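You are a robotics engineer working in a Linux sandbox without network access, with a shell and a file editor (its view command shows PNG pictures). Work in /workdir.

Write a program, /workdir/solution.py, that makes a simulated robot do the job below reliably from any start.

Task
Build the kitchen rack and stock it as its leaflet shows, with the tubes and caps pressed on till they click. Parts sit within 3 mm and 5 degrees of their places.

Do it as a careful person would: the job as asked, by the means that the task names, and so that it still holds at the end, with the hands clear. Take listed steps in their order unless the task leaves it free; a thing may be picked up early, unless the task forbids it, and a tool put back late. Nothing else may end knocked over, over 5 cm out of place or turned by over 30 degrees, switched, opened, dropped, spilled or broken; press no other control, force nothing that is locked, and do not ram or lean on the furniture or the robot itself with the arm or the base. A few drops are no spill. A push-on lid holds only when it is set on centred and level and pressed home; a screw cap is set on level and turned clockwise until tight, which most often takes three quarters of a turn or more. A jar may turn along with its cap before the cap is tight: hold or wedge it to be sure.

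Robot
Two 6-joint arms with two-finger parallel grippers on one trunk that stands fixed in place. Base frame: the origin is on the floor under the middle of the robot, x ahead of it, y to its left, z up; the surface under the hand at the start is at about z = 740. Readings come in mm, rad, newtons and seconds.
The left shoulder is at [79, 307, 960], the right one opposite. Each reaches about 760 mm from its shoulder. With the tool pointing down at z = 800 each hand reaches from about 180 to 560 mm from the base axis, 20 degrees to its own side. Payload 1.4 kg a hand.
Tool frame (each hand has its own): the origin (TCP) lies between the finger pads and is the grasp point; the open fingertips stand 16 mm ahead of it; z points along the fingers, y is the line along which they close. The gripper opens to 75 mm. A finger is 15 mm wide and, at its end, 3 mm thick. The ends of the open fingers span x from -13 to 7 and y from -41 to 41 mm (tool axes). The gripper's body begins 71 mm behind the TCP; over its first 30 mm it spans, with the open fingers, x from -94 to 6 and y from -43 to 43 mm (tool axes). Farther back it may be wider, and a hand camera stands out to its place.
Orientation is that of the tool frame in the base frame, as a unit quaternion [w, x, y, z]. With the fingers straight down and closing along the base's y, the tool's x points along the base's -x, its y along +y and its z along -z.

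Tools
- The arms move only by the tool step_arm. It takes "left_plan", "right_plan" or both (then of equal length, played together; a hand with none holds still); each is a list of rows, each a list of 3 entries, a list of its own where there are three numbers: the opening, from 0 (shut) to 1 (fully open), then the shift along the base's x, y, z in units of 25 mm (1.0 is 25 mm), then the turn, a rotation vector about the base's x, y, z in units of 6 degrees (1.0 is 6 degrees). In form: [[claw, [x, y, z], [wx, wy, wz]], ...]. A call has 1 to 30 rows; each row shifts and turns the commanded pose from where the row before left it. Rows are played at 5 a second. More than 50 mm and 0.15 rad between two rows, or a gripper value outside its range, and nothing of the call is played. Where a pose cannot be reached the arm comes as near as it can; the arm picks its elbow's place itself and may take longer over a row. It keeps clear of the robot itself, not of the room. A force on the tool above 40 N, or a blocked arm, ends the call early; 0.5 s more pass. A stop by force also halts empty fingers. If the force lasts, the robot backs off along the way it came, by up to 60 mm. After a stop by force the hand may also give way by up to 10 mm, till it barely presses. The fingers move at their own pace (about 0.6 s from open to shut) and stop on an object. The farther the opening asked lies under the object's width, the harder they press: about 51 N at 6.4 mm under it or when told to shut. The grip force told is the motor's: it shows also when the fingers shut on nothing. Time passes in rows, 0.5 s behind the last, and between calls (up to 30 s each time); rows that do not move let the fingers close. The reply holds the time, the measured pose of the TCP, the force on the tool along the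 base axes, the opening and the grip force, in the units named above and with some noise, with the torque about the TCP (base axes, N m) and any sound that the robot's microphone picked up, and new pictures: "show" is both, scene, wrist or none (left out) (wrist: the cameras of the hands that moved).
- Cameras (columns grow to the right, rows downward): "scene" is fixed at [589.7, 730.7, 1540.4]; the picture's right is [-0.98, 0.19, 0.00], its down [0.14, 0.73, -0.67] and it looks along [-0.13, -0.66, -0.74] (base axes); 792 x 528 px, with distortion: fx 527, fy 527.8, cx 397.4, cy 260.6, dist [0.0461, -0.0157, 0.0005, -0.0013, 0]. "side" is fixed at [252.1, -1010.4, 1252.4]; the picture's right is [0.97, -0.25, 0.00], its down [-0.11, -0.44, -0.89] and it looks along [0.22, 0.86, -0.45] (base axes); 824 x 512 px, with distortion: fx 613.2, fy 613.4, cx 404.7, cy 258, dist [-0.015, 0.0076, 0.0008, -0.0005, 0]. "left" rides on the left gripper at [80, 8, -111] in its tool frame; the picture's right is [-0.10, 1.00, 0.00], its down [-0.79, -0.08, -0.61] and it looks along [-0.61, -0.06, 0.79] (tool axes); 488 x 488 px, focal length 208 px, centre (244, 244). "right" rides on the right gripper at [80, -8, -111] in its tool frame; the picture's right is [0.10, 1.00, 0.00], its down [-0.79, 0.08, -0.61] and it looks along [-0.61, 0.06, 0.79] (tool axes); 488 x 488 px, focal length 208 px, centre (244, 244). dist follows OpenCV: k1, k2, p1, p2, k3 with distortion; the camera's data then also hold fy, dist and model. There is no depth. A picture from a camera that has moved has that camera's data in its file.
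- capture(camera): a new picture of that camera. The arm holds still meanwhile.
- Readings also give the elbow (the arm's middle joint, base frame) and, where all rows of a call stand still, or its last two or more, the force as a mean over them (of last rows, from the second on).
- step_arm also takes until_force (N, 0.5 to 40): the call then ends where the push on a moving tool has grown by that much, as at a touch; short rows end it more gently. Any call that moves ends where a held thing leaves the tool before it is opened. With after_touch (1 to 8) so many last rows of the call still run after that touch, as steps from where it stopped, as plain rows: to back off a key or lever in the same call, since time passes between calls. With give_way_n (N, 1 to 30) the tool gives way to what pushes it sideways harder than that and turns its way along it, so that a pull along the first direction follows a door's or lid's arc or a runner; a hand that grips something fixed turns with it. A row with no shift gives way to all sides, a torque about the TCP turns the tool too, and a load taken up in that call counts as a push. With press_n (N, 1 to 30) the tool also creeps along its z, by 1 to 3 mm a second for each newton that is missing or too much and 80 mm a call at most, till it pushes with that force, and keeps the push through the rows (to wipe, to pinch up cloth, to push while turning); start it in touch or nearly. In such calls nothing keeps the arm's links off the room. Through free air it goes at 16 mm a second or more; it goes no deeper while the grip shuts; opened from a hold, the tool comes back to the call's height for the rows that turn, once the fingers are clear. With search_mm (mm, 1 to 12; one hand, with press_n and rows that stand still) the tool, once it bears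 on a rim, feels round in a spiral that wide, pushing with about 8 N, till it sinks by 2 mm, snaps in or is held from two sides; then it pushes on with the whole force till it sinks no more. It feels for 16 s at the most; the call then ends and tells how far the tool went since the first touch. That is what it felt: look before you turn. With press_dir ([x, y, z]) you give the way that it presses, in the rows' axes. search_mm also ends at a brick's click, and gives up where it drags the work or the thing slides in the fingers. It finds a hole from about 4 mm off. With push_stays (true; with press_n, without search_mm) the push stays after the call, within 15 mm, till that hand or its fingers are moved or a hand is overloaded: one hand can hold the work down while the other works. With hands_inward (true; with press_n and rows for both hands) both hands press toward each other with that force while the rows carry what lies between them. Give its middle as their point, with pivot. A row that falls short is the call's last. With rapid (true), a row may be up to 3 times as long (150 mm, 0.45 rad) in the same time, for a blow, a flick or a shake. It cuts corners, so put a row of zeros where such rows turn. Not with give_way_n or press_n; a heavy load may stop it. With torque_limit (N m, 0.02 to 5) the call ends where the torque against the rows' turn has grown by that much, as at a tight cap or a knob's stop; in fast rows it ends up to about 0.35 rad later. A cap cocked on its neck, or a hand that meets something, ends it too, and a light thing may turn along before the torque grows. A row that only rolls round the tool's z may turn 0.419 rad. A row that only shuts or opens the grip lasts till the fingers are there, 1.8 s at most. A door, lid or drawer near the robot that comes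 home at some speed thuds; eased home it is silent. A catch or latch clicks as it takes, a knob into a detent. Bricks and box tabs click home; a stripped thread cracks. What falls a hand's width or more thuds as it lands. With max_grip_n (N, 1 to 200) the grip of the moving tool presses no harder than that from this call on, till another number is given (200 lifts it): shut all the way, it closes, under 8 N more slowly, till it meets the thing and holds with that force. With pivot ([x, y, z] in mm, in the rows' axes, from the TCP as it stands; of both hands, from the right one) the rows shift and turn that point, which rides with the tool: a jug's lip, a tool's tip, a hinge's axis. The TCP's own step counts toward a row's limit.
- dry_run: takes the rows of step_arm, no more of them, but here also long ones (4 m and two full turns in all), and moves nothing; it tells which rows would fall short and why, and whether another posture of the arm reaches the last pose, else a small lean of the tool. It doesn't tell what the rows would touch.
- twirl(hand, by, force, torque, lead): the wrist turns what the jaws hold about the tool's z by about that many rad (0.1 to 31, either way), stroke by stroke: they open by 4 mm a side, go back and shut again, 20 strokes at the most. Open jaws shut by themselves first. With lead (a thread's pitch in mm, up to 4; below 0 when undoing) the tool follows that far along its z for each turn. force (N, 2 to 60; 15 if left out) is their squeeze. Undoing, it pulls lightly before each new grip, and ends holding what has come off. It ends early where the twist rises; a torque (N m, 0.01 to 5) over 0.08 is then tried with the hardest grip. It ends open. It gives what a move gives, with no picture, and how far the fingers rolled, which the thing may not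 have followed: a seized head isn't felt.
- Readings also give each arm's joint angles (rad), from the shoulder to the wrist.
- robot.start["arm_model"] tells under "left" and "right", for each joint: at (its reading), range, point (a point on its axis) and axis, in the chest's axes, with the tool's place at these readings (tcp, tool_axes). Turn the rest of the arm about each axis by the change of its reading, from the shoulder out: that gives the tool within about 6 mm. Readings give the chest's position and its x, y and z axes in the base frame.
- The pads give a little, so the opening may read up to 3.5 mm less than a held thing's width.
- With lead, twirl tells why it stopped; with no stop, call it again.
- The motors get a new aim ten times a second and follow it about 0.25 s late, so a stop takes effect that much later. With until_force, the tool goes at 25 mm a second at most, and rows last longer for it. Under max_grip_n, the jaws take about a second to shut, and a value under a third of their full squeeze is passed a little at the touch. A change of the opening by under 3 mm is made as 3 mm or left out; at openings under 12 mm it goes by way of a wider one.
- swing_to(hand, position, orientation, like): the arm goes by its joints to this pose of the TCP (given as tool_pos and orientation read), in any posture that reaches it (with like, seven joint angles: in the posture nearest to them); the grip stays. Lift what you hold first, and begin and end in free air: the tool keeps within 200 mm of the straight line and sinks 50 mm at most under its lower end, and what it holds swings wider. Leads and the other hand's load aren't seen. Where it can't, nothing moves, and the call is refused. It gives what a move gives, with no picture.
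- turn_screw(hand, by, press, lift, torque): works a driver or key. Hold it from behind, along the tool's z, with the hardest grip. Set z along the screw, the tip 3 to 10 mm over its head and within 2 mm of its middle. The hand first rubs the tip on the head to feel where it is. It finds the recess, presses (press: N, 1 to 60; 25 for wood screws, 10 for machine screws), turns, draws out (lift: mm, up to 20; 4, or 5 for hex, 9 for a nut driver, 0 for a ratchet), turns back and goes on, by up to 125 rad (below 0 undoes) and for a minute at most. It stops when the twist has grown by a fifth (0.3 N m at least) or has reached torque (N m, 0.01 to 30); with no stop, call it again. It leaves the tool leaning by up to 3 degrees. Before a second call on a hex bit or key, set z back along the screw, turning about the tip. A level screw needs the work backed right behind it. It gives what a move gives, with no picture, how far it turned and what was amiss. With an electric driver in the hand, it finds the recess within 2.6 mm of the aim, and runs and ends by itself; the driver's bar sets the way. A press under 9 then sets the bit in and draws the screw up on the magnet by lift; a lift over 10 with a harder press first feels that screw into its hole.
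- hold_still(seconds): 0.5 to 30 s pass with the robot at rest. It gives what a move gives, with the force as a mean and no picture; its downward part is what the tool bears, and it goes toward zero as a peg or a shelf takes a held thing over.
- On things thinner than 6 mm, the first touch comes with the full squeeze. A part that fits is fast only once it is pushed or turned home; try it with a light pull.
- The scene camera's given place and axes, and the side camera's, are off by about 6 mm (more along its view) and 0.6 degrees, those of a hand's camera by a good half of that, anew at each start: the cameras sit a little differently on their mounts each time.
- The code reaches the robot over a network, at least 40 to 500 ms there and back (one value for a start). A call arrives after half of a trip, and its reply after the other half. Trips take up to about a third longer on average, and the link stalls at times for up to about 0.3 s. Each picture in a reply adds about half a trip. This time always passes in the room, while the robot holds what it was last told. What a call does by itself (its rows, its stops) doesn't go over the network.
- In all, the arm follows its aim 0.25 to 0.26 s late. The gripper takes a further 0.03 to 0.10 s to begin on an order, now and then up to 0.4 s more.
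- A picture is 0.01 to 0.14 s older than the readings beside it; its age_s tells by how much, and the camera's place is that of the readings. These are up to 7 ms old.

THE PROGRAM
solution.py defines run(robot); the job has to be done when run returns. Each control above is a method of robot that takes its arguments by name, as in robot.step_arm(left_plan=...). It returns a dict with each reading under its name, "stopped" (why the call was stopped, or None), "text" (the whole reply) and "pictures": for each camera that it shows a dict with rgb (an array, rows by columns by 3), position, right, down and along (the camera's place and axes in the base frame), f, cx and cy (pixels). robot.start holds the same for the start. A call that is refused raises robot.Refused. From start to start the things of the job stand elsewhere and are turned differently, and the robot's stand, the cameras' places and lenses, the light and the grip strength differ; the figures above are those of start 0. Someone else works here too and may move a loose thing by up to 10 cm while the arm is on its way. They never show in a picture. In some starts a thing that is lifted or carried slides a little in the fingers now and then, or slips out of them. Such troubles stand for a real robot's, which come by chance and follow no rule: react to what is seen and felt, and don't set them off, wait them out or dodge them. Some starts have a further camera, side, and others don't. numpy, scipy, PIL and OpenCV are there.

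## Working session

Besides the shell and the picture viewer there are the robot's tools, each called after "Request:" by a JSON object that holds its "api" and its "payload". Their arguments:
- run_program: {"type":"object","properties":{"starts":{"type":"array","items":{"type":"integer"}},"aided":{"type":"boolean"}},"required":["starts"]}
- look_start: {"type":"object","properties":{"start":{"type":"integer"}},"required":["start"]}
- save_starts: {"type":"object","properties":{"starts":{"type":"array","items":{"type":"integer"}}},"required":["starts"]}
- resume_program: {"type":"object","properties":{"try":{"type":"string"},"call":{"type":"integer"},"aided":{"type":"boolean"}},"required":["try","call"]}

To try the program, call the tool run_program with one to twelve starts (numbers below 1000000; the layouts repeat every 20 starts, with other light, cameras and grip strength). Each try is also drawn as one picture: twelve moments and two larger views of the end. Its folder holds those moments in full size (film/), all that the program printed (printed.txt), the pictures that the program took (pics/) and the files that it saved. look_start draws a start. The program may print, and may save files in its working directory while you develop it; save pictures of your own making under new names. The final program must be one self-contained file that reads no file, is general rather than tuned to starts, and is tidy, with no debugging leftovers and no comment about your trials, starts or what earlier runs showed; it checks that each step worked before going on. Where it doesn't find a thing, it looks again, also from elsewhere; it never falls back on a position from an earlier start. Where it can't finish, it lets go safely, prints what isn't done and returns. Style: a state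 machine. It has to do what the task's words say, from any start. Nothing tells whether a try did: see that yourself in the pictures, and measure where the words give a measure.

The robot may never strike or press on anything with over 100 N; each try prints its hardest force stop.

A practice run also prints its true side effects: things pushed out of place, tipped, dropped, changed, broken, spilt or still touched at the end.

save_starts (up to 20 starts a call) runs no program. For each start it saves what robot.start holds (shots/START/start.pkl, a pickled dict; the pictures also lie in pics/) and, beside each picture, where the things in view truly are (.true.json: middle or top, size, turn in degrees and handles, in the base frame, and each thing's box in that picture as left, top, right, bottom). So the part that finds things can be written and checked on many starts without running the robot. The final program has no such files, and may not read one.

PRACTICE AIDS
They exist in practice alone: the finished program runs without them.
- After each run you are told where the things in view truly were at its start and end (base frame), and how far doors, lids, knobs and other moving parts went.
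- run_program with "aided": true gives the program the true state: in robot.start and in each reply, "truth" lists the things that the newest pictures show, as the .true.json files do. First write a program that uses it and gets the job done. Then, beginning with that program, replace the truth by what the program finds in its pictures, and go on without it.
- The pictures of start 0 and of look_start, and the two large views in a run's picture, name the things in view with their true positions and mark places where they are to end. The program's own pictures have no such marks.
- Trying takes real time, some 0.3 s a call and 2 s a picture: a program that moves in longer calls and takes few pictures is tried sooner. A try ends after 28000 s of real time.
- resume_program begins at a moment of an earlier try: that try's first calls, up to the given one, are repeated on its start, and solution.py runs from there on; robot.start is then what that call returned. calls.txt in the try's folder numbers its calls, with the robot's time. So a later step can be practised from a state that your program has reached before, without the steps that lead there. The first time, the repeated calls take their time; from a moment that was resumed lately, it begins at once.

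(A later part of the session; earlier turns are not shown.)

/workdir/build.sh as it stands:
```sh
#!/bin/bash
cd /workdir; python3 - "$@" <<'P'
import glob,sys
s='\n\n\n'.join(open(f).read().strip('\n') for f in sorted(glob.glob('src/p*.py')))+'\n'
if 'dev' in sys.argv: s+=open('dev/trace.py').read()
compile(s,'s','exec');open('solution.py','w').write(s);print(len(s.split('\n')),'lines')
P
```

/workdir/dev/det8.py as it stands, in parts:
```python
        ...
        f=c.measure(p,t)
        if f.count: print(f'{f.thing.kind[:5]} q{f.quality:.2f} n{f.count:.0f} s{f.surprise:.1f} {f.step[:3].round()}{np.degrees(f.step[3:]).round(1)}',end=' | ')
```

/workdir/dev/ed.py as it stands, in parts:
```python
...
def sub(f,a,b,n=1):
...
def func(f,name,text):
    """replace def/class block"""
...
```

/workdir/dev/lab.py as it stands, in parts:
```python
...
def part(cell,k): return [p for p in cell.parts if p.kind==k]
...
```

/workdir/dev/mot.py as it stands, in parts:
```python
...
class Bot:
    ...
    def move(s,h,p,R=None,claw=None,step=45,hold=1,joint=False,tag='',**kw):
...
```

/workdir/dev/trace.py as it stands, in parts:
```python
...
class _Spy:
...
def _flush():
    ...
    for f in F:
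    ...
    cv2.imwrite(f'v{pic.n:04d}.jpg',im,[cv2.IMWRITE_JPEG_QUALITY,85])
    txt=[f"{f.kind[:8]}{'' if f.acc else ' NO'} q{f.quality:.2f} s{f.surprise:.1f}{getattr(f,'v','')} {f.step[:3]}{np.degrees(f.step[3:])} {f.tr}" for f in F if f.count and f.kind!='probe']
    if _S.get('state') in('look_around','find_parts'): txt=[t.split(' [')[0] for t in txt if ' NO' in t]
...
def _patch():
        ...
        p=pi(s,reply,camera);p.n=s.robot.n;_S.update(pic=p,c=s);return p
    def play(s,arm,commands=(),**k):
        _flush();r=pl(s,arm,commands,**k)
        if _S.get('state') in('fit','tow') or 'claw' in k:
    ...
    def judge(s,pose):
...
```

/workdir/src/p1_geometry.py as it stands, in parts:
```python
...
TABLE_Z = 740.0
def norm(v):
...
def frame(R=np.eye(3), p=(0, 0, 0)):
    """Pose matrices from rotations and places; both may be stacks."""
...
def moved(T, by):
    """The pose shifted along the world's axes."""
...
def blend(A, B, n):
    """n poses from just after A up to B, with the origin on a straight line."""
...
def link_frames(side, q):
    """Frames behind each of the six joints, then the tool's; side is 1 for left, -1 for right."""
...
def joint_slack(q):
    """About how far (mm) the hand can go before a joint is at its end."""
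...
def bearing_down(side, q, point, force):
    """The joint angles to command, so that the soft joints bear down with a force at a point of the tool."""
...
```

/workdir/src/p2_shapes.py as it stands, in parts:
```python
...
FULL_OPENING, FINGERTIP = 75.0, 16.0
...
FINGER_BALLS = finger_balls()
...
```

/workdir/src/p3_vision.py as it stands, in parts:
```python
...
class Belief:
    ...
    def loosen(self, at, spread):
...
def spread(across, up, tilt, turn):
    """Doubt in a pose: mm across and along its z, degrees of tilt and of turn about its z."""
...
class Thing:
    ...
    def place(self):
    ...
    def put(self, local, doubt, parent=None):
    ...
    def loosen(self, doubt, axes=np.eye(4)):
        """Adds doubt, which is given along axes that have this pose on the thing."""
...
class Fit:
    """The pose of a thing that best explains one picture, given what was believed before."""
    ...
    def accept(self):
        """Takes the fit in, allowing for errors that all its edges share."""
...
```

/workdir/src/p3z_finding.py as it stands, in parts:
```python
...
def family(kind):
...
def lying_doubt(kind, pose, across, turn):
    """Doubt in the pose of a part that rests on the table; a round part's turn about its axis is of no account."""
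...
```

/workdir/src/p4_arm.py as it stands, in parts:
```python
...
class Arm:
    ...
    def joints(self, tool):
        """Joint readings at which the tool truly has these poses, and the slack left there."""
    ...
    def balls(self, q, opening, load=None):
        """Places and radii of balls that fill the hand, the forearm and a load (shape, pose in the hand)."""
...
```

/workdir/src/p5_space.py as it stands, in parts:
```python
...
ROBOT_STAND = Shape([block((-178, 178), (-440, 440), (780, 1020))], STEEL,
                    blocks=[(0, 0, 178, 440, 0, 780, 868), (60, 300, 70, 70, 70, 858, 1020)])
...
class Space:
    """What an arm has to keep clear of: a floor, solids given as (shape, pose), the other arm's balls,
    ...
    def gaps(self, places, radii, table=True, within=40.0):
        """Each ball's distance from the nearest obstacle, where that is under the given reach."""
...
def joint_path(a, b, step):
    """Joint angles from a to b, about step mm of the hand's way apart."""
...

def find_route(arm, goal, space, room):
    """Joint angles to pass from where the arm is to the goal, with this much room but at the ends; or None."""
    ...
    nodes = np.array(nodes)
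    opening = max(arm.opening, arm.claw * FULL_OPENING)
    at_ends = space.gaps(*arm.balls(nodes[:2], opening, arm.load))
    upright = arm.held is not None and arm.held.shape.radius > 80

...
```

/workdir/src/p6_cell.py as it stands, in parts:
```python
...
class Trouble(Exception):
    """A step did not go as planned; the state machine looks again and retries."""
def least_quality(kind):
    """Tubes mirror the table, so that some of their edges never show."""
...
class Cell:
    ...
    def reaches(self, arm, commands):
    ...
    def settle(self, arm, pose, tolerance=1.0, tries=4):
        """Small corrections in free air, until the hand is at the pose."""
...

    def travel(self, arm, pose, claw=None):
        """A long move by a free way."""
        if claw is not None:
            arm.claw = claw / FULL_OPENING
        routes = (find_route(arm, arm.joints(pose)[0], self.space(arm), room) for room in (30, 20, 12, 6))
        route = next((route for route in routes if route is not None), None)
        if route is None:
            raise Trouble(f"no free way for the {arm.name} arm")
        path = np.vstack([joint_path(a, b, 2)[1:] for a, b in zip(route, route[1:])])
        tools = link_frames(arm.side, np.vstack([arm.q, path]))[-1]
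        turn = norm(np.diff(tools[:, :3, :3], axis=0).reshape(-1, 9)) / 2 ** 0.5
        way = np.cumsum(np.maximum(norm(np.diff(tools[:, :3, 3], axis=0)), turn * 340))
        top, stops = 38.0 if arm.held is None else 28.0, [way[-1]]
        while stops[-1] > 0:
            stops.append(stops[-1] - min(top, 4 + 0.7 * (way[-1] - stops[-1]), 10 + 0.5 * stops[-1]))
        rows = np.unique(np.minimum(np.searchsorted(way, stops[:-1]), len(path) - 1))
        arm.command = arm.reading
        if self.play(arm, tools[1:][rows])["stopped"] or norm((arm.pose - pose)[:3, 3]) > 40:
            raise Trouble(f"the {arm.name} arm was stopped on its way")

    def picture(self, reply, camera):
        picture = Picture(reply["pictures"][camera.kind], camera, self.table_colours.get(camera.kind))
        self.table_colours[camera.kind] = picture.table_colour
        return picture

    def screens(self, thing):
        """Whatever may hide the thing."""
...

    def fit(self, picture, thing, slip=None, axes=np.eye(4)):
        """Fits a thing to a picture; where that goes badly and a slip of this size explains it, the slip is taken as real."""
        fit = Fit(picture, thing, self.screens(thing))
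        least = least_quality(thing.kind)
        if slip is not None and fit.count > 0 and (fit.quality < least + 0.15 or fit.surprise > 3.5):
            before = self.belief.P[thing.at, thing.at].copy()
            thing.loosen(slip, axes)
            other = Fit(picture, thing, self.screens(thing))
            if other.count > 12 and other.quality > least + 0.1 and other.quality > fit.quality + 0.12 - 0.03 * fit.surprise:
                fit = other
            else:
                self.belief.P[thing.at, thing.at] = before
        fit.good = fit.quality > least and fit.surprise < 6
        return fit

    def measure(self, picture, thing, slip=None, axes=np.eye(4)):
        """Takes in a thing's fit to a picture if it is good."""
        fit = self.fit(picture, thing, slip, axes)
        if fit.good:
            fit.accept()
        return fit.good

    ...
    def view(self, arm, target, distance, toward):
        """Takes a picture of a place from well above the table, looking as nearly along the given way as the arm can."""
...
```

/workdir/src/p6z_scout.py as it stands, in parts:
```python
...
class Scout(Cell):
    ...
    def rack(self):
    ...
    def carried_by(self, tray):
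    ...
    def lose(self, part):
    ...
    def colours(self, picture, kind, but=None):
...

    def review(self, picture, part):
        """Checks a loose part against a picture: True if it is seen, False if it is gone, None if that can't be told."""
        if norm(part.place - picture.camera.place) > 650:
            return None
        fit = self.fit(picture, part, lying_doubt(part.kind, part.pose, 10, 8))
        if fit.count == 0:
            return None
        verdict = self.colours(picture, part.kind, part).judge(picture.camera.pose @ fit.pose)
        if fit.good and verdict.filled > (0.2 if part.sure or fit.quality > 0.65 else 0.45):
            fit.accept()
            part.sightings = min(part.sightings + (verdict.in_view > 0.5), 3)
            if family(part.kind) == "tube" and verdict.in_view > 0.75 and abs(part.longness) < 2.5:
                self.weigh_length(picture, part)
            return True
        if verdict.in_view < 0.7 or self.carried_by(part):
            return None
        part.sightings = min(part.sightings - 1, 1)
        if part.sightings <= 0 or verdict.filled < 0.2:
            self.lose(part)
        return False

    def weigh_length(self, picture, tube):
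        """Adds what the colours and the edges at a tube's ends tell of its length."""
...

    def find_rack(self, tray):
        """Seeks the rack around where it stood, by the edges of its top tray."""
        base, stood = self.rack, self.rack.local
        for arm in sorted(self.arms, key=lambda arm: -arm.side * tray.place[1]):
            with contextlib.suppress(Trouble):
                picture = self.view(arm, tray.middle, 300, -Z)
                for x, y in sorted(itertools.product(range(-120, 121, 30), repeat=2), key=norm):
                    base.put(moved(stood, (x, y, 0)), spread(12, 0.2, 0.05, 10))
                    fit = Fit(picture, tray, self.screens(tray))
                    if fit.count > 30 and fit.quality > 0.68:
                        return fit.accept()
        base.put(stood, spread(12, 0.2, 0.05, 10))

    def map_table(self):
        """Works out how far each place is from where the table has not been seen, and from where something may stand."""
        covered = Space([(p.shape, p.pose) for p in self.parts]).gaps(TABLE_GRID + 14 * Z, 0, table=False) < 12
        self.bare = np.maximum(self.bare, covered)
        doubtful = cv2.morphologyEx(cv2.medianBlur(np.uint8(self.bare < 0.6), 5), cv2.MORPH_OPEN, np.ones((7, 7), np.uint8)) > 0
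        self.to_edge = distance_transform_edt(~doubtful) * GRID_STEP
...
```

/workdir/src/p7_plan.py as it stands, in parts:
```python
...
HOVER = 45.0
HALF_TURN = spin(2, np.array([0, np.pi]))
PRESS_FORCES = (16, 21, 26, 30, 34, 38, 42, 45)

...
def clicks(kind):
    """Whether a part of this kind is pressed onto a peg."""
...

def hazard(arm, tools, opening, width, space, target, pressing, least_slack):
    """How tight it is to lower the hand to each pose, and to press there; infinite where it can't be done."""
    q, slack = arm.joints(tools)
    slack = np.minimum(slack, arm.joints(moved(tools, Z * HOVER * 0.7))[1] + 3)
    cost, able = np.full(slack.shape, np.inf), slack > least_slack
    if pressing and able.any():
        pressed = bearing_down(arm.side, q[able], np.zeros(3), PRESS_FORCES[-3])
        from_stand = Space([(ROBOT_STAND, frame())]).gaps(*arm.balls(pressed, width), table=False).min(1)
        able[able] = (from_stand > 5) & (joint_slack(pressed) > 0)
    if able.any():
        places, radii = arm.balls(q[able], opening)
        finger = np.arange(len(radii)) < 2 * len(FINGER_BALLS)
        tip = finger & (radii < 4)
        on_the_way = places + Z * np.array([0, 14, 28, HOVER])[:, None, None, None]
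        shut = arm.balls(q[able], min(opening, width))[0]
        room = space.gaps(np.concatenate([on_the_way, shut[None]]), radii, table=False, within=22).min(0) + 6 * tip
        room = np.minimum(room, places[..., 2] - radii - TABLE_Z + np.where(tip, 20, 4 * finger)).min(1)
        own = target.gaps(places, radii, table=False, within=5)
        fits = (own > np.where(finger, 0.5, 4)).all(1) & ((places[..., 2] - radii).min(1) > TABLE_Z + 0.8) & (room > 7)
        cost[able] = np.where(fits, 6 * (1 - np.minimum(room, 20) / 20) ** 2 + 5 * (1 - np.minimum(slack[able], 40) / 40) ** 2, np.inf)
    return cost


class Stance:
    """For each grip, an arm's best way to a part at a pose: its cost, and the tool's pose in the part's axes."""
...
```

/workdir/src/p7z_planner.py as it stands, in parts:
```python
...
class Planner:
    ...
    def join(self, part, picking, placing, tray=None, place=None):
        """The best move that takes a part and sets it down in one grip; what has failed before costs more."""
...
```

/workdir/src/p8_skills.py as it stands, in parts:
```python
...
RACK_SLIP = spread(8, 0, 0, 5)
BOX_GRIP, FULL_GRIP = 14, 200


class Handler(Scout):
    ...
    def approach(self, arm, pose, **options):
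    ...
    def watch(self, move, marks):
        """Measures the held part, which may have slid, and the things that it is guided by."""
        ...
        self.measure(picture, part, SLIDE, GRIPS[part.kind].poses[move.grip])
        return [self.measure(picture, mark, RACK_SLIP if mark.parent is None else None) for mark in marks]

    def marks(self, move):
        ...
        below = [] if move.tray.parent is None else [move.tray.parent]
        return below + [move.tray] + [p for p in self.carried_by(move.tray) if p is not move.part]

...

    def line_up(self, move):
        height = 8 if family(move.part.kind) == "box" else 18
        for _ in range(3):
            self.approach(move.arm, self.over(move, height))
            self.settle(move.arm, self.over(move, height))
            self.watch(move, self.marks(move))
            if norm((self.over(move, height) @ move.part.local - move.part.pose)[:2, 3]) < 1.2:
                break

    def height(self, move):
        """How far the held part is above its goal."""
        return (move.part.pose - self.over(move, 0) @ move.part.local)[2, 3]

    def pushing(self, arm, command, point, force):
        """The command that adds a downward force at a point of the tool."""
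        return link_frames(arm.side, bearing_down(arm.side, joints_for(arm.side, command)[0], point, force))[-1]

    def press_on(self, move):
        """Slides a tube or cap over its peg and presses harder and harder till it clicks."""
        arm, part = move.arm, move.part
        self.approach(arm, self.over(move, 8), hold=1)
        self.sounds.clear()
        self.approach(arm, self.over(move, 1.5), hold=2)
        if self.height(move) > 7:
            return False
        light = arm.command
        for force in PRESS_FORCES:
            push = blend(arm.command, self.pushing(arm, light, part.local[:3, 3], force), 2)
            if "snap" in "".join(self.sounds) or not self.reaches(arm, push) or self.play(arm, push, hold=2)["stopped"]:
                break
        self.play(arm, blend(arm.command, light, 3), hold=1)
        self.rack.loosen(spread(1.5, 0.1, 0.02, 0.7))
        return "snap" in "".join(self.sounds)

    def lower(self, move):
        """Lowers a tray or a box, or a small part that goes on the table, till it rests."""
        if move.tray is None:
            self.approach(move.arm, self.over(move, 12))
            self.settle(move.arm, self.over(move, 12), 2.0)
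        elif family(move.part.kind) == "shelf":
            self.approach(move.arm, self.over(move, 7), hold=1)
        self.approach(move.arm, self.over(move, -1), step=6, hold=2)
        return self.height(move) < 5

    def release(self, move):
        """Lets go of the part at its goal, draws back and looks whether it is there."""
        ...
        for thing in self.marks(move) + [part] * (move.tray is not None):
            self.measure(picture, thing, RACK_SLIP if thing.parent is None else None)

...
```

```bash
cd /workdir; cat > /tmp/e1.py <<'E'
import sys;sys.path.insert(0,'dev')
from ed import *
func('p6','travel','''
    def travel(self, arm, pose, claw=None):
        """A long move by a free way; the fingers go to a new opening where they have room for it."""
        widest = max(arm.opening, claw or 0)
        routes = (find_route(arm, arm.joints(pose)[0], self.space(arm), room, widest) for room in (30, 20, 12, 6))
        route = next((route for route in routes if route is not None), None)
        if route is None:
            raise Trouble(f"no free way for the {arm.name} arm")
        path = np.vstack([arm.q] + [joint_path(a, b, 2)[1:] for a, b in zip(route, route[1:])])
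        tools = link_frames(arm.side, path)[-1]
        turn = norm(np.diff(tools[:, :3, :3], axis=0).reshape(-1, 9)) / 2 ** 0.5
        way = np.cumsum(np.r_[0, np.maximum(norm(np.diff(tools[:, :3, 3], axis=0)), turn * 340)])
        top, stops = 38.0 if arm.held is None else 28.0, [way[-1]]
        while stops[-1] > 0:
            stops.append(stops[-1] - min(top, 4 + 0.7 * (way[-1] - stops[-1]), 10 + 0.5 * stops[-1]))
        rows = np.unique(np.searchsorted(way, stops))
        legs = [(rows, None)]
        if claw is not None and abs(claw - arm.claw * FULL_OPENING) > 1:
            space = self.space(arm)
            room = np.min([space.gaps(*arm.balls(path[rows], w), table=False, within=20).min(1) for w in (0, widest / 2, widest)], 0)
            at = room.argmax()
            legs = [(rows[:at + 1], None), (np.r_[rows[at], rows[at], rows[at:]], claw)]
        arm.command = arm.reading
        if any(self.play(arm, tools[leg], opening)["stopped"] for leg, opening in legs) or norm((arm.pose - pose)[:3, 3]) > 40:
            raise Trouble(f"the {arm.name} arm was stopped on its way")
''')
sub('p5','def find_route(arm, goal, space, room):','def find_route(arm, goal, space, room, opening):')
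sub('p5','    opening = max(arm.opening, arm.claw * FULL_OPENING)\n','')
func('p6','fit','''
    def fit(self, picture, thing, slip=None, axes=np.eye(4)):
        """Fits a thing to a picture; where that goes badly and a slip of this size explains it, the slip is taken as real.

        What is on the rack slips only with the whole rack."""
        fit = Fit(picture, thing, self.screens(thing))
        least, whole = least_quality(thing.kind), thing
        while isinstance(whole.parent, Thing):
            whole = whole.parent
        if slip is not None and fit.count > 0 and (fit.quality < least + 0.15 or fit.surprise > 3.5):
            before = self.belief.P[whole.at, whole.at].copy()
            whole.loosen(slip, axes)
            other = Fit(picture, thing, self.screens(thing))
            well_seen = other.count > max(12, thing.shape.radius / 3 * (whole.parent is None))
            if well_seen and other.quality > max(least + 0.1, fit.quality + 0.12 - 0.03 * fit.surprise):
                fit = other
            else:
                self.belief.P[whole.at, whole.at] = before
        fit.good = fit.quality > least and fit.surprise < 6
        return fit
''')
func('p6z','review','''
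    def review(self, picture, part):
        """Checks a loose part against a picture: True if it is seen, False if it is gone, None if that can't be told."""
        if norm(part.place - picture.camera.place) > 650 or self.carried_by(part):
            return None
        fit = self.fit(picture, part, lying_doubt(part.kind, part.pose, 10, 8))
        if fit.count == 0:
            return None
        verdict = self.colours(picture, part.kind, part).judge(picture.camera.pose @ fit.pose)
        if fit.good and verdict.filled > (0.45, 0.2, 0.08)[part.sure + int(fit.quality > 0.65)]:
            fit.accept()
            part.sightings = min(part.sightings + (verdict.in_view > 0.5), 3)
            if family(part.kind) == "tube" and verdict.in_view > 0.75 and abs(part.longness) < 2.5:
                self.weigh_length(picture, part)
            return True
        if verdict.in_view < 0.7 or (part.sure and fit.quality > (0.35 if verdict.filled > 0.2 else 0.55)):
            return None
        part.sightings = min(part.sightings - 1, 1)
        if part.sightings <= 0 or verdict.filled < 0.2:
            self.lose(part)
        return False
''')
func('p6z','find_rack','''
    def find_rack(self, tray):
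        """Seeks the rack around where it stood, by the edges of its top tray."""
        base, stood, doubt = self.rack, self.rack.local, spread(12, 0.2, 0.05, 10)

        def fit_at(offset):
            base.put(moved(stood, (*offset, 0)), doubt)
            return Fit(picture, tray, self.screens(tray))

        for arm in sorted(self.arms, key=lambda arm: -arm.side * tray.place[1]):
            with contextlib.suppress(Trouble):
                picture = self.view(arm, tray.middle, 300, -Z)
                offsets = list(itertools.product(range(-120, 121, 30), repeat=2))
                fit = fit_at(offsets[np.argmax([(fit.quality - 0.4) * fit.count for fit in map(fit_at, offsets)])])
                if fit.count > 50 and fit.quality > 0.65:
                    return fit.accept()
                base.put(stood, doubt)
''')
sub('p7','PRESS_FORCES = (16, 21, 26, 30, 34, 38, 42, 45)','FIRM_PRESS, MOST_LEAD = 38, 105')
func('p7','hazard','''
def hazard(arm, tools, opening, width, space, target, pressing, least_slack):
    """How tight it is to lower the hand to each pose, and to press there; infinite where it can't be done."""
    q, slack = arm.joints(tools)
    slack = np.minimum(slack, arm.joints(moved(tools, Z * HOVER * 0.7))[1] + 3)
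    cost = np.where(slack > least_slack, 5 * (1 - np.minimum(slack, 40) / 40) ** 2, np.inf)
    if pressing and (able := np.isfinite(cost)).any():
        pressed = bearing_down(arm.side, q[able], np.zeros(3), FIRM_PRESS)
        lead = norm((link_frames(arm.side, pressed)[-1] - tools[able])[:, :3, 3])
        from_stand = Space([(ROBOT_STAND, frame())]).gaps(*arm.balls(pressed, width), table=False).min(1)
        cost[able] += np.where((from_stand > 5) & (joint_slack(pressed) > 0), np.maximum(lead - MOST_LEAD + 20, 0) / 14, np.inf)
    if (able := np.isfinite(cost)).any():
        places, radii = arm.balls(q[able], opening)
        finger = np.arange(len(radii)) < 2 * len(FINGER_BALLS)
        tip = finger & (radii < 4)
        on_the_way = places + Z * np.array([0, 14, 28, HOVER])[:, None, None, None]
        shut = arm.balls(q[able], min(opening, width))[0]
        room = space.gaps(np.concatenate([on_the_way, shut[None]]), radii, table=False, within=22).min(0) + 6 * tip
        room = np.minimum(room, places[..., 2] - radii - TABLE_Z + np.where(tip, 20, 4 * finger)).min(1)
        own = target.gaps(places, radii, table=False, within=5)
        fits = (own > np.where(finger, 0.5, 4)).all(1) & ((places[..., 2] - radii).min(1) > TABLE_Z + 0.8) & (room > 7)
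        cost[able] += np.where(fits, 6 * (1 - np.minimum(room, 20) / 20) ** 2, np.inf)
    return cost
''')
sub('p8','BOX_GRIP, FULL_GRIP = 14, 200\n','BOX_GRIP, FULL_GRIP = 14, 200\nPRESS_FORCES = (16, 21, 26, 30, 34, 38, 42, 46, 52, 58)\n')
sub('p8','return [self.measure(picture, mark, RACK_SLIP if mark.parent is None else None) for mark in marks]','return [self.measure(picture, mark, RACK_SLIP if mark is move.tray else None) for mark in marks]')
sub('p8','return below + [move.tray] + [p','return [move.tray] + below + [p')
sub('p8','self.measure(picture, thing, RACK_SLIP if thing.parent is None else None)','self.measure(picture, thing, RACK_SLIP if thing is move.tray else None)')
func('p8','bring','''
    def miss(self, move):
        """The way from its goal to the held part."""
        return (move.part.pose - self.over(move, 0) @ move.part.local)[:3, 3]

    def bring(self, move):
        """Carries the held part to just above its goal, and lines it up there by sight."""
        self.travel(move.arm, self.over(move, HOVER))
        self.watch(move, self.marks(move))
        if move.tray is not None:
            self.line_up(move)
''')
func('p8','line_up','''
    def line_up(self, move):
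        """Always comes from above, in short steps, since the hand strays whenever its joints turn round."""
        arm, low = move.arm, 6 if family(move.part.kind) == "box" else 16
        for _ in range(3):
            seen = []
            for steps in (16, 10), (6, 3):
                for above in steps:
                    self.approach(arm, self.over(move, low + above))
                seen += self.watch(move, self.marks(move))
            if not any(seen):
                self.astray = move.tray
                raise Trouble("the rack is not where it stood")
            if norm(self.miss(move)[:2]) < 2.5:
                break
        for above in np.linspace(1.5, 0, 5):
            self.approach(arm, self.over(move, low + above), hold=2)
            if norm(self.miss(move)[:2]) < 0.8:
                break
''')
func('p8','height','''
    def slide_in(self, move, heights):
        """Lowers the held part by short steps, each aimed anew; False if it lands on the top of a peg or tube."""
        arm, free = move.arm, move.arm.force[2]
        for height in heights:
            self.approach(arm, self.over(move, height), hold=2)
            if self.miss(move)[2] > max(7, height + 2) and (arm.force[2] > free + 9 or height < 7):
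                return False
        return True
''')
func('p8','press_on','''
    def press_on(self, move):
        """Slides a tube or cap over its peg and presses harder and harder till it clicks."""
        arm = move.arm
        self.sounds.clear()
        on_the_peg = self.slide_in(move, (14, 12, 9, 5, 2))
        light = arm.command if on_the_peg else arm.reading
        for force in PRESS_FORCES * on_the_peg:
            push = blend(arm.command, self.pushing(arm, light, move.part.local[:3, 3], force), 2)
            too_far = norm((push[-1] - arm.reading)[:3, 3]) > MOST_LEAD
            if self.clicked() or self.miss(move)[2] > 7 or too_far or not self.reaches(arm, push):
                break
            self.play(arm, push, hold=2)
        self.play(arm, blend(arm.command, light, 3), hold=2)
        self.rack.loosen(spread(1.5, 0.1, 0.02, 0.7))
        if self.clicked() and self.miss(move)[2] > 3:
            self.approach(arm, self.over(move, 0), hold=1)
        return self.clicked()

    def clicked(self):
        return "snap" in "".join(self.sounds)
''')
func('p8','lower','''
    def lower(self, move):
        """Lowers a tray or a box, or a small part that goes on the table, till it rests."""
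        if move.tray is None:
            self.approach(move.arm, self.over(move, 12))
            self.settle(move.arm, self.over(move, 12), 2.0)
            self.approach(move.arm, self.over(move, -1), step=6, hold=2)
        elif not self.slide_in(move, (13, 11, 8, 4, -1) if family(move.part.kind) == "shelf" else (4, 2, -1)):
            return False
        return self.miss(move)[2] < 5
''')
sub('dev/trace.py',"q{f.quality:.2f} s","q{f.quality:.2f} n{f.count:.0f} s")
E
python3 /tmp/e1.py && ./build.sh dev && grep -n "\.height(" src/* dev/trace.py; cat dev/smoke.py; cat dev/lab.py | head -30
```

```text
2239 lines
from snap import *
from det5 import report
for run in sys.argv[1:]:
    N=snaps(run);c,_=snap(run,N[0]);c.robot=None
    class R: start=pickle.load(open(f'/workdir/shots/{int(run.split("_")[1])%20}/start.pkl','rb'))
    c=Scout(R)
    for n in N[1:11]:
        o,p=snap(run,n)
        for a in c.arms: a.read(o.reply)
        c.scan(c.picture(o.reply,c.arms[p.camera.kind=='right'].camera))
    from truth import truth
    print(run,c.lacking(),report(c,truth(int(run.split('_')[1])%20)))
"""helpers for experiments"""
from core import *
import core,json,os,time
from truth import truth
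def kind_of(t):
    n=t['name']
    if n=='rack shelf': return 'beige shelf' if t['centre'][1]>0 else 'orange shelf'
    return {'rack base':'base','long tube':'long tube','short tube':'short tube','corner cap':'cap','food bag box':'blue box','glove box':'pink box','baking paper box':'yellow box'}.get(n)
def pose_of(t):
    k=kind_of(t);x,y,z=t['centre'];R=spin(2,t['yaw']*DEG)
    if 'tube' in k: return shift(x,y,751)@R@spin(2,np.pi/2)@spin(1,np.pi/2)
    return shift(x,y,740+{'base':3,'beige shelf':12,'orange shelf':12}.get(k,0))@R
def doubt_of(k,a,t):
    if 'tube' in k: return np.array([.2,a,a,t*DEG,.1*DEG,.01*DEG])
    return spread(a,.2,.05,t if k!='cap' else .01)
def start_no(): return int(os.getcwd().split('start')[-1].split('_')[0])
def seed(cell,T,a=1.5,t=1):
    for th in T:
        k=kind_of(th)
        if k: cell.parts.append(Thing(cell.belief,k,SHAPES[k],pose_of(th),doubt_of(k,a,t)))
def part(cell,k): return [p for p in cell.parts if p.kind==k]
class Spy:
    """wraps the robot, logs all replies"""
    def __init__(s,r): s.r=r;s.start=r.start;s.Refused=r.Refused;s.log=[];s.n=0
    def __getattr__(s,k):
        f=getattr(s.r,k)
        def g(**kw):
            r=f(**kw);s.n+=1;s.last=r;s.log.append((k,kw,r));return r
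        return g
def extra(r):
```

```bash
cd /workdir/dev; export OMP_NUM_THREADS=1; (timeout 280 python3 sim1.py 0 0 1 2 3 4 > /tmp/a.txt 2>&1 & timeout 280 python3 sim1.py 0 5 6 7 8 9 > /tmp/b.txt 2>&1; wait); cut -c1-220 /tmp/a.txt /tmp/b.txt
```

```text
0/0: site [340. 140.] 90 >loL5 >loR10 >baL1 >shR11 TOWyeR(sl27 l70) R1 L1 L1 L7 L1 L2 R1 R1 R4 R9 R2 R5 L3 R3 L3 R3 R4 OK 11s
1/0: site [370.  90.] 0 >shR8 >shR9 >loL6 >baL1 TOWyeL(sl46 l80) L1 L3 L4 L5 L1 L2 L1 R1 R1 R2 R2 R1 L3 L3 R3 R3 L3 OK 14s
2/0: site [410.   0.] 90 >shR6 >shR7 >baR1 >caR8 TOWyeL(sl26 l90) L1 L1 L1 L7 L1 L2 R1 R1 R2 R3 R2 R3 R3 L3 R3 L3 L2 OK 12s
3/0: site [340. -40.] 80 >shL5 >shR5 >baL1 TOWyeR(sl2 l120) L1 L1 L1 L8 L2 L4 L1 R1 R1 L3 R2 R1 R3 L3 L4 L3 R7 OK 7s
4/0: site [370. -50.] 0 >caR5 >shL7 >shL9 >baR1 TOWyeR(sl55 l80) L1 R1 L1 L1 L1 L2 R1 L1 L1 R2 R2 R1 L3 R3 R3 R3 R2 OK 11s
5/0: site [350.   0.] 0 >shR4 >shR6 >loR6 >baL1 >piR8 TOWyeL(sl42 l70) L1 R2 L1 L2 L1 L2 R1 R3 R1 R1 R2 R3 L3 R3 L3 R6 L5 OK 13s
6/0: site [370.  70.] 0 >piR6 >baL1 TOWyeL(sl31 l70) L1 L1 L1 L3 L1 L2 R1 R1 R3 R8 R2 R3 L3 L3 R3 L3 L4 OK 11s
7/0: site [370.  50.] 0 >shR6 >loR7 >baL1 >shR8 TOWyeL(sl39 l90) R1 L1 L2 L6 L1 L1 R1 R1 R3 R6 R2 R2 R3 L3 R3 L3 L2 OK 10s
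8/0: site [370.  20.] 0 >caL6 >shR6 >baL1 >shL10 >shR7 TOWyeL(sl62 l70) >yeR19 L1 L2 L1 >beL13 L2 L1 L1 L1 R1 R2 R9 R2 R2 R3 L3 L3 L3 R1 OK 10s
9/0: site [380. -10.] 80 >caR6 >piR6 >baL1 TOWyeL(sl52 l50) L1 R2 L2 L1 L1 L1 L1 R1 R1 R1 R2 R2 L3 R3 L3 R3 L4 OK 9s
```

Request:
{"api": "run_program", "payload": {"starts": [21,28,31,32,33,34], "aided": true}}

```text
start 21: the program ran to its end; ended at 0 s after 0 calls; force stops 0; side effects: none; picture: runs/027_start21/film.png
truly, at the start (base frame, mm): rack base middle [551.0, 110.0, 757.0], turned -90.0 degrees; rack shelf middle [657.0, 457.0, 762.0], turned -88.0 degrees; rack shelf middle [675.0, -260.0, 762.0], turned 120.0 degrees; food bag box middle [485.0, 389.0, 765.0], turned -86.0 degrees; glove box middle [477.0, -179.0, 758.0], turned 110.0 degrees; baking paper box middle [696.0, 157.0, 760.0], turned -88.0 degrees; long tube middle [536.0, 551.0, 751.0], turned -161.0 degrees; short tube middle [488.0, 260.0, 751.0], turned 12.0 degrees; corner cap middle [395.0, 420.0, 750.0], turned -44.0 degrees; long tube middle [341.0, 151.0, 751.0], turned 105.0 degrees; short tube middle [318.0, -1.0, 751.0], turned -122.0 degrees; corner cap middle [399.0, 294.0, 750.0], turned -87.0 degrees; long tube middle [295.0, 276.0, 751.0], turned -98.0 degrees; short tube middle [348.0, -152.0, 751.0], turned -55.0 degrees; corner cap middle [385.0, -39.0, 750.0], turned 73.0 degrees; long tube middle [372.0, 534.0, 751.0], turned 33.0 degrees
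truly, at the end (base frame, mm): rack base middle [551.0, 110.0, 757.0], turned -90.0 degrees; rack shelf middle [657.0, 457.0, 762.0], turned -88.0 degrees; rack shelf middle [675.0, -260.0, 762.0], turned 120.0 degrees; food bag box middle [485.0, 389.0, 765.0], turned -86.0 degrees; glove box middle [477.0, -179.0, 758.0], turned 110.0 degrees; baking paper box middle [696.0, 157.0, 760.0], turned -88.0 degrees; long tube middle [536.0, 551.0, 751.0], turned -161.0 degrees; short tube middle [488.0, 260.0, 751.0], turned 12.0 degrees; corner cap middle [395.0, 420.0, 750.0], turned -44.0 degrees; long tube middle [341.0, 151.0, 751.0], turned 105.0 degrees; short tube middle [318.0, -1.0, 751.0], turned -122.0 degrees; corner cap middle [399.0, 294.0, 750.0], turned -87.0 degrees; long tube middle [295.0, 276.0, 751.0], turned -98.0 degrees; short tube middle [348.0, -152.0, 751.0], turned -55.0 degrees; corner cap middle [385.0, -39.0, 750.0], turned 73.0 degrees; long tube middle [372.0, 534.0, 751.0], turned 33.0 degrees
Traceback (most recent call last):
TypeError: _patch.<locals>.play() takes from 2 to 3 positional arguments but 4 were given
END t 0.0 calls 0 cpu 0

start 28: the program ran to its end; ended at 0 s after 0 calls; force stops 0; side effects: none; picture: runs/027_start28/film.png
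truly, at the start (base frame, mm): rack base middle [522.0, 2.0, 757.0], turned -88.0 degrees; rack shelf middle [767.0, 319.0, 762.0], turned 0.0 degrees; rack shelf middle [682.0, -367.0, 762.0], turned 91.0 degrees; food bag box middle [460.0, 177.0, 765.0], turned 176.0 degrees; glove box middle [490.0, -200.0, 758.0], turned -24.0 degrees; baking paper box middle [668.0, 132.0, 760.0], turned 75.0 degrees; long tube middle [619.0, 382.0, 751.0], turned 138.0 degrees; short tube middle [304.0, 136.0, 751.0], turned -109.0 degrees; corner cap middle [445.0, 380.0, 750.0], turned 59.0 degrees; long tube middle [491.0, 314.0, 751.0], turned -120.0 degrees; short tube middle [366.0, -97.0, 751.0], turned -76.0 degrees; corner cap middle [359.0, 61.0, 750.0], turned 94.0 degrees; long tube middle [516.0, 466.0, 751.0], turned 30.0 degrees; short tube middle [412.0, -304.0, 751.0], turned -58.0 degrees; corner cap middle [563.0, 243.0, 750.0], turned 119.0 degrees; long tube middle [278.0, 225.0, 751.0], turned 121.0 degrees
truly, at the end (base frame, mm): rack base middle [522.0, 2.0, 757.0], turned -88.0 degrees; rack shelf middle [767.0, 319.0, 762.0], turned 0.0 degrees; rack shelf middle [682.0, -367.0, 762.0], turned 91.0 degrees; food bag box middle [460.0, 177.0, 765.0], turned 176.0 degrees; glove box middle [490.0, -200.0, 758.0], turned -24.0 degrees; baking paper box middle [668.0, 132.0, 760.0], turned 75.0 degrees; long tube middle [619.0, 382.0, 751.0], turned 138.0 degrees; short tube middle [304.0, 136.0, 751.0], turned -109.0 degrees; corner cap middle [445.0, 380.0, 750.0], turned 59.0 degrees; long tube middle [491.0, 314.0, 751.0], turned -120.0 degrees; short tube middle [366.0, -97.0, 751.0], turned -76.0 degrees; corner cap middle [359.0, 61.0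, 750.0], turned 94.0 degrees; long tube middle [516.0, 466.0, 751.0], turned 30.0 degrees; short tube middle [412.0, -304.0, 751.0], turned -58.0 degrees; corner cap middle [563.0, 243.0, 750.0], turned 119.0 degrees; long tube middle [278.0, 225.0, 751.0], turned 121.0 degrees
Traceback (most recent call last):
TypeError: _patch.<locals>.play() takes from 2 to 3 positional arguments but 4 were given
END t 0.0 calls 0 cpu 0

start 31: the program ran to its end; ended at 0 s after 0 calls; force stops 0; side effects: none; picture: runs/027_start31/film.png
truly, at the start (base frame, mm): rack base middle [551.0, 110.0, 757.0], turned -90.0 degrees; rack shelf middle [734.0, 478.0, 762.0], turned -160.0 degrees; rack shelf middle [767.0, -222.0, 762.0], turned -172.0 degrees; food bag box middle [480.0, 400.0, 765.0], turned 158.0 degrees; glove box middle [595.0, -182.0, 758.0], turned -90.0 degrees; baking paper box middle [684.0, 74.0, 760.0], turned -89.0 degrees; long tube middle [401.0, 235.0, 751.0], turned 117.0 degrees; short tube middle [493.0, -212.0, 751.0], turned -57.0 degrees; corner cap middle [509.0, -69.0, 750.0], turned -20.0 degrees; long tube middle [299.0, 61.0, 751.0], turned 123.0 degrees; short tube middle [419.0, 81.0, 751.0], turned -116.0 degrees; corner cap middle [526.0, 263.0, 750.0], turned 68.0 degrees; long tube middle [568.0, 543.0, 751.0], turned 2.0 degrees; short tube middle [331.0, -117.0, 751.0], turned 172.0 degrees; corner cap middle [402.0, 12.0, 750.0], turned 146.0 degrees; long tube middle [337.0, 565.0, 751.0], turned 7.0 degrees
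truly, at the end (base frame, mm): rack base middle [551.0, 110.0, 757.0], turned -90.0 degrees; rack shelf middle [734.0, 478.0, 762.0], turned -160.0 degrees; rack shelf middle [767.0, -222.0, 762.0], turned -172.0 degrees; food bag box middle [480.0, 400.0, 765.0], turned 158.0 degrees; glove box middle [595.0, -182.0, 758.0], turned -90.0 degrees; baking paper box middle [684.0, 74.0, 760.0], turned -89.0 degrees; long tube middle [401.0, 235.0, 751.0], turned 117.0 degrees; short tube middle [493.0, -212.0, 751.0], turned -57.0 degrees; corner cap middle [509.0, -69.0, 750.0], turned -20.0 degrees; long tube middle [299.0, 61.0, 751.0], turned 123.0 degrees; short tube middle [419.0, 81.0, 751.0], turned -116.0 degrees; corner cap middle [526.0, 263.0, 750.0], turned 68.0 degrees; long tube middle [568.0, 543.0, 751.0], turned 2.0 degrees; short tube middle [331.0, -117.0, 751.0], turned 172.0 degrees; corner cap middle [402.0, 12.0, 750.0], turned 146.0 degrees; long tube middle [337.0, 565.0, 751.0], turned 7.0 degrees
Traceback (most recent call last):
TypeError: _patch.<locals>.play() takes from 2 to 3 positional arguments but 4 were given
END t 0.0 calls 0 cpu 0

start 32: the program ran to its end; ended at 0 s after 0 calls; force stops 0; side effects: none; picture: runs/027_start32/film.png
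truly, at the start (base frame, mm): rack base middle [557.0, 42.0, 757.0], turned -93.0 degrees; rack shelf middle [769.0, 348.0, 762.0], turned 176.0 degrees; rack shelf middle [753.0, -378.0, 762.0], turned -95.0 degrees; food bag box middle [561.0, 413.0, 765.0], turned -63.0 degrees; glove box middle [629.0, -166.0, 758.0], turned -30.0 degrees; baking paper box middle [696.0, 16.0, 760.0], turned -87.0 degrees; long tube middle [295.0, 27.0, 751.0], turned -39.0 degrees; short tube middle [506.0, -312.0, 751.0], turned 103.0 degrees; corner cap middle [328.0, 179.0, 750.0], turned 91.0 degrees; long tube middle [487.0, 225.0, 751.0], turned 176.0 degrees; short tube middle [438.0, 131.0, 751.0], turned -154.0 degrees; corner cap middle [672.0, 234.0, 750.0], turned -13.0 degrees; long tube middle [376.0, 280.0, 751.0], turned -60.0 degrees; short tube middle [428.0, -390.0, 751.0], turned -56.0 degrees; corner cap middle [416.0, -281.0, 750.0], turned 9.0 degrees; long tube middle [580.0, 225.0, 751.0], turned 22.0 degrees
truly, at the end (base frame, mm): rack base middle [557.0, 42.0, 757.0], turned -93.0 degrees; rack shelf middle [769.0, 348.0, 762.0], turned 176.0 degrees; rack shelf middle [753.0, -378.0, 762.0], turned -95.0 degrees; food bag box middle [561.0, 413.0, 765.0], turned -63.0 degrees; glove box middle [629.0, -166.0, 758.0], turned -30.0 degrees; baking paper box middle [696.0, 16.0, 760.0], turned -87.0 degrees; long tube middle [295.0, 27.0, 751.0], turned -39.0 degrees; short tube middle [506.0, -312.0, 751.0], turned 103.0 degrees; corner cap middle [328.0, 179.0, 750.0], turned 91.0 degrees; long tube middle [487.0, 225.0, 751.0], turned 176.0 degrees; short tube middle [438.0, 131.0, 751.0], turned -154.0 degrees; corner cap middle [672.0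, 234.0, 750.0], turned -13.0 degrees; long tube middle [376.0, 280.0, 751.0], turned -60.0 degrees; short tube middle [428.0, -390.0, 751.0], turned -56.0 degrees; corner cap middle [416.0, -281.0, 750.0], turned 9.0 degrees; long tube middle [580.0, 225.0, 751.0], turned 22.0 degrees
Traceback (most recent call last):
TypeError: _patch.<locals>.play() takes from 2 to 3 positional arguments but 4 were given
END t 0.0 calls 0 cpu 0

start 33: the program ran to its end; ended at 0 s after 0 calls; force stops 0; side effects: none; picture: runs/027_start33/film.png
truly, at the start (base frame, mm): rack base middle [560.0, 78.0, 757.0], turned -93.0 degrees; rack shelf middle [717.0, 480.0, 762.0], turned 139.0 degrees; rack shelf middle [760.0, -280.0, 762.0], turned 82.0 degrees; food bag box middle [497.0, 425.0, 765.0], turned -106.0 degrees; glove box middle [496.0, -190.0, 758.0], turned -89.0 degrees; baking paper box middle [699.0, 141.0, 760.0], turned -94.0 degrees; long tube middle [462.0, 246.0, 751.0], turned 106.0 degrees; short tube middle [338.0, 216.0, 751.0], turned -89.0 degrees; corner cap middle [688.0, -24.0, 750.0], turned -7.0 degrees; long tube middle [384.0, 102.0, 751.0], turned 81.0 degrees; short tube middle [633.0, -118.0, 751.0], turned 17.0 degrees; corner cap middle [716.0, 305.0, 750.0], turned 8.0 degrees; long tube middle [262.0, 323.0, 751.0], turned 106.0 degrees; short tube middle [333.0, -111.0, 751.0], turned 134.0 degrees; corner cap middle [372.0, -44.0, 750.0], turned 66.0 degrees; long tube middle [565.0, 282.0, 751.0], turned -67.0 degrees
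truly, at the end (base frame, mm): rack base middle [560.0, 78.0, 757.0], turned -93.0 degrees; rack shelf middle [717.0, 480.0, 762.0], turned 139.0 degrees; rack shelf middle [760.0, -280.0, 762.0], turned 82.0 degrees; food bag box middle [497.0, 425.0, 765.0], turned -106.0 degrees; glove box middle [496.0, -190.0, 758.0], turned -89.0 degrees; baking paper box middle [699.0, 141.0, 760.0], turned -94.0 degrees; long tube middle [462.0, 246.0, 751.0], turned 106.0 degrees; short tube middle [338.0, 216.0, 751.0], turned -89.0 degrees; corner cap middle [688.0, -24.0, 750.0], turned -7.0 degrees; long tube middle [384.0, 102.0, 751.0], turned 81.0 degrees; short tube middle [633.0, -118.0, 751.0], turned 17.0 degrees; corner cap middle [716.0, 305.0, 750.0], turned 8.0 degrees; long tube middle [262.0, 323.0, 751.0], turned 106.0 degrees; short tube middle [333.0, -111.0, 751.0], turned 134.0 degrees; corner cap middle [372.0, -44.0, 750.0], turned 66.0 degrees; long tube middle [565.0, 282.0, 751.0], turned -67.0 degrees
Traceback (most recent call last):
TypeError: _patch.<locals>.play() takes from 2 to 3 positional arguments but 4 were given
END t 0.0 calls 0 cpu 0

start 34: the program ran to its end; ended at 0 s after 0 calls; force stops 0; side effects: none; picture: runs/027_start34/film.png
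truly, at the start (base frame, mm): rack base middle [551.0, -40.0, 757.0], turned -90.0 degrees; rack shelf middle [656.0, 301.0, 762.0], turned -90.0 degrees; rack shelf middle [623.0, -365.0, 762.0], turned -96.0 degrees; food bag box middle [352.0, 428.0, 765.0], turned -6.0 degrees; glove box middle [398.0, -142.0, 758.0], turned 72.0 degrees; baking paper box middle [712.0, -98.0, 760.0], turned -87.0 degrees; long tube middle [289.0, 230.0, 751.0], turned 146.0 degrees; short tube middle [629.0, -195.0, 751.0], turned -179.0 degrees; corner cap middle [448.0, 120.0, 750.0], turned 93.0 degrees; long tube middle [383.0, 12.0, 751.0], turned -119.0 degrees; short tube middle [466.0, -362.0, 751.0], turned 103.0 degrees; corner cap middle [422.0, 277.0, 750.0], turned -103.0 degrees; long tube middle [416.0, 191.0, 751.0], turned 148.0 degrees; short tube middle [466.0, -282.0, 751.0], turned 136.0 degrees; corner cap middle [716.0, 86.0, 750.0], turned -67.0 degrees; long tube middle [530.0, 201.0, 751.0], turned 174.0 degrees
truly, at the end (base frame, mm): rack base middle [551.0, -40.0, 757.0], turned -90.0 degrees; rack shelf middle [656.0, 301.0, 762.0], turned -90.0 degrees; rack shelf middle [623.0, -365.0, 762.0], turned -96.0 degrees; food bag box middle [352.0, 428.0, 765.0], turned -6.0 degrees; glove box middle [398.0, -142.0, 758.0], turned 72.0 degrees; baking paper box middle [712.0, -98.0, 760.0], turned -87.0 degrees; long tube middle [289.0, 230.0, 751.0], turned 146.0 degrees; short tube middle [629.0, -195.0, 751.0], turned -179.0 degrees; corner cap middle [448.0, 120.0, 750.0], turned 93.0 degrees; long tube middle [383.0, 12.0, 751.0], turned -119.0 degrees; short tube middle [466.0, -362.0, 751.0], turned 103.0 degrees; corner cap middle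 [422.0, 277.0, 750.0], turned -103.0 degrees; long tube middle [416.0, 191.0, 751.0], turned 148.0 degrees; short tube middle [466.0, -282.0, 751.0], turned 136.0 degrees; corner cap middle [716.0, 86.0, 750.0], turned -67.0 degrees; long tube middle [530.0, 201.0, 751.0], turned 174.0 degrees
Traceback (most recent call last):
TypeError: _patch.<locals>.play() takes from 2 to 3 positional arguments but 4 were given
END t 0.0 calls 0 cpu 0
```

```bash
cd /workdir; python3 - <<'E'
import sys;sys.path.insert(0,'dev')
from ed import *
sub('dev/trace.py',"def play(s,arm,commands=(),**k):\n        _flush();r=pl(s,arm,commands,**k)","def play(s,arm,commands=(),*a,**k):\n        _flush();r=pl(s,arm,commands,*a,**k)")
E
./build.sh dev
```

```text
2239 lines
```

Request:
{"api": "run_program", "payload": {"starts": [21], "aided": true}}

```text
start 21: the program ran to its end; ended at 1561 s after 770 calls; force stops 0; side effects: none; picture: runs/028_start21/film.png
truly, at the start (base frame, mm): rack base middle [551.0, 110.0, 757.0], turned -90.0 degrees; rack shelf middle [657.0, 457.0, 762.0], turned -88.0 degrees; rack shelf middle [675.0, -260.0, 762.0], turned 120.0 degrees; food bag box middle [485.0, 389.0, 765.0], turned -86.0 degrees; glove box middle [477.0, -179.0, 758.0], turned 110.0 degrees; baking paper box middle [696.0, 157.0, 760.0], turned -88.0 degrees; long tube middle [536.0, 551.0, 751.0], turned -161.0 degrees; short tube middle [488.0, 260.0, 751.0], turned 12.0 degrees; corner cap middle [395.0, 420.0, 750.0], turned -44.0 degrees; long tube middle [341.0, 151.0, 751.0], turned 105.0 degrees; short tube middle [318.0, -1.0, 751.0], turned -122.0 degrees; corner cap middle [399.0, 294.0, 750.0], turned -87.0 degrees; long tube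 middle [295.0, 276.0, 751.0], turned -98.0 degrees; short tube middle [348.0, -152.0, 751.0], turned -55.0 degrees; corner cap middle [385.0, -39.0, 750.0], turned 73.0 degrees; long tube middle [372.0, 534.0, 751.0], turned 33.0 degrees
truly, at the end (base frame, mm): rack base middle [377.0, 88.0, 757.0], turned 178.0 degrees; rack shelf middle [377.0, 88.0, 856.0], turned 178.0 degrees; rack shelf middle [376.0, 88.0, 934.0], turned 178.0 degrees; food bag box middle [378.0, 88.0, 772.0], turned 177.0 degrees; glove box middle [377.0, 88.0, 868.0], turned 177.0 degrees; baking paper box middle [377.0, 87.0, 948.0], turned -2.0 degrees; long tube middle [279.0, 35.0, 804.0], turned 21.0 degrees; short tube middle [475.0, 140.0, 894.0], turned 77.0 degrees; corner cap middle [278.0, 36.0, 953.0], turned -172.0 degrees; long tube middle [471.0, 28.0, 804.0], turned -171.0 degrees; short tube middle [471.0, 28.0, 894.0], turned -144.0 degrees; corner cap middle [283.0, 147.0, 953.0], turned 151.0 degrees; long tube middle [475.0, 140.0, 804.0], turned -145.0 degrees; short tube middle [283.0, 148.0, 894.0], turned -66.0 degrees; corner cap middle [470.0, 28.0, 953.0], turned -3.0 degrees; long tube middle [284.0, 147.0, 804.0], turned 70.0 degrees
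take: things have moved around the long tube
bring: the rack is not where it stood
fit: the short tube does not go home
The rack is built and stocked.
END t 1560.3 calls 770 cpu 119
```

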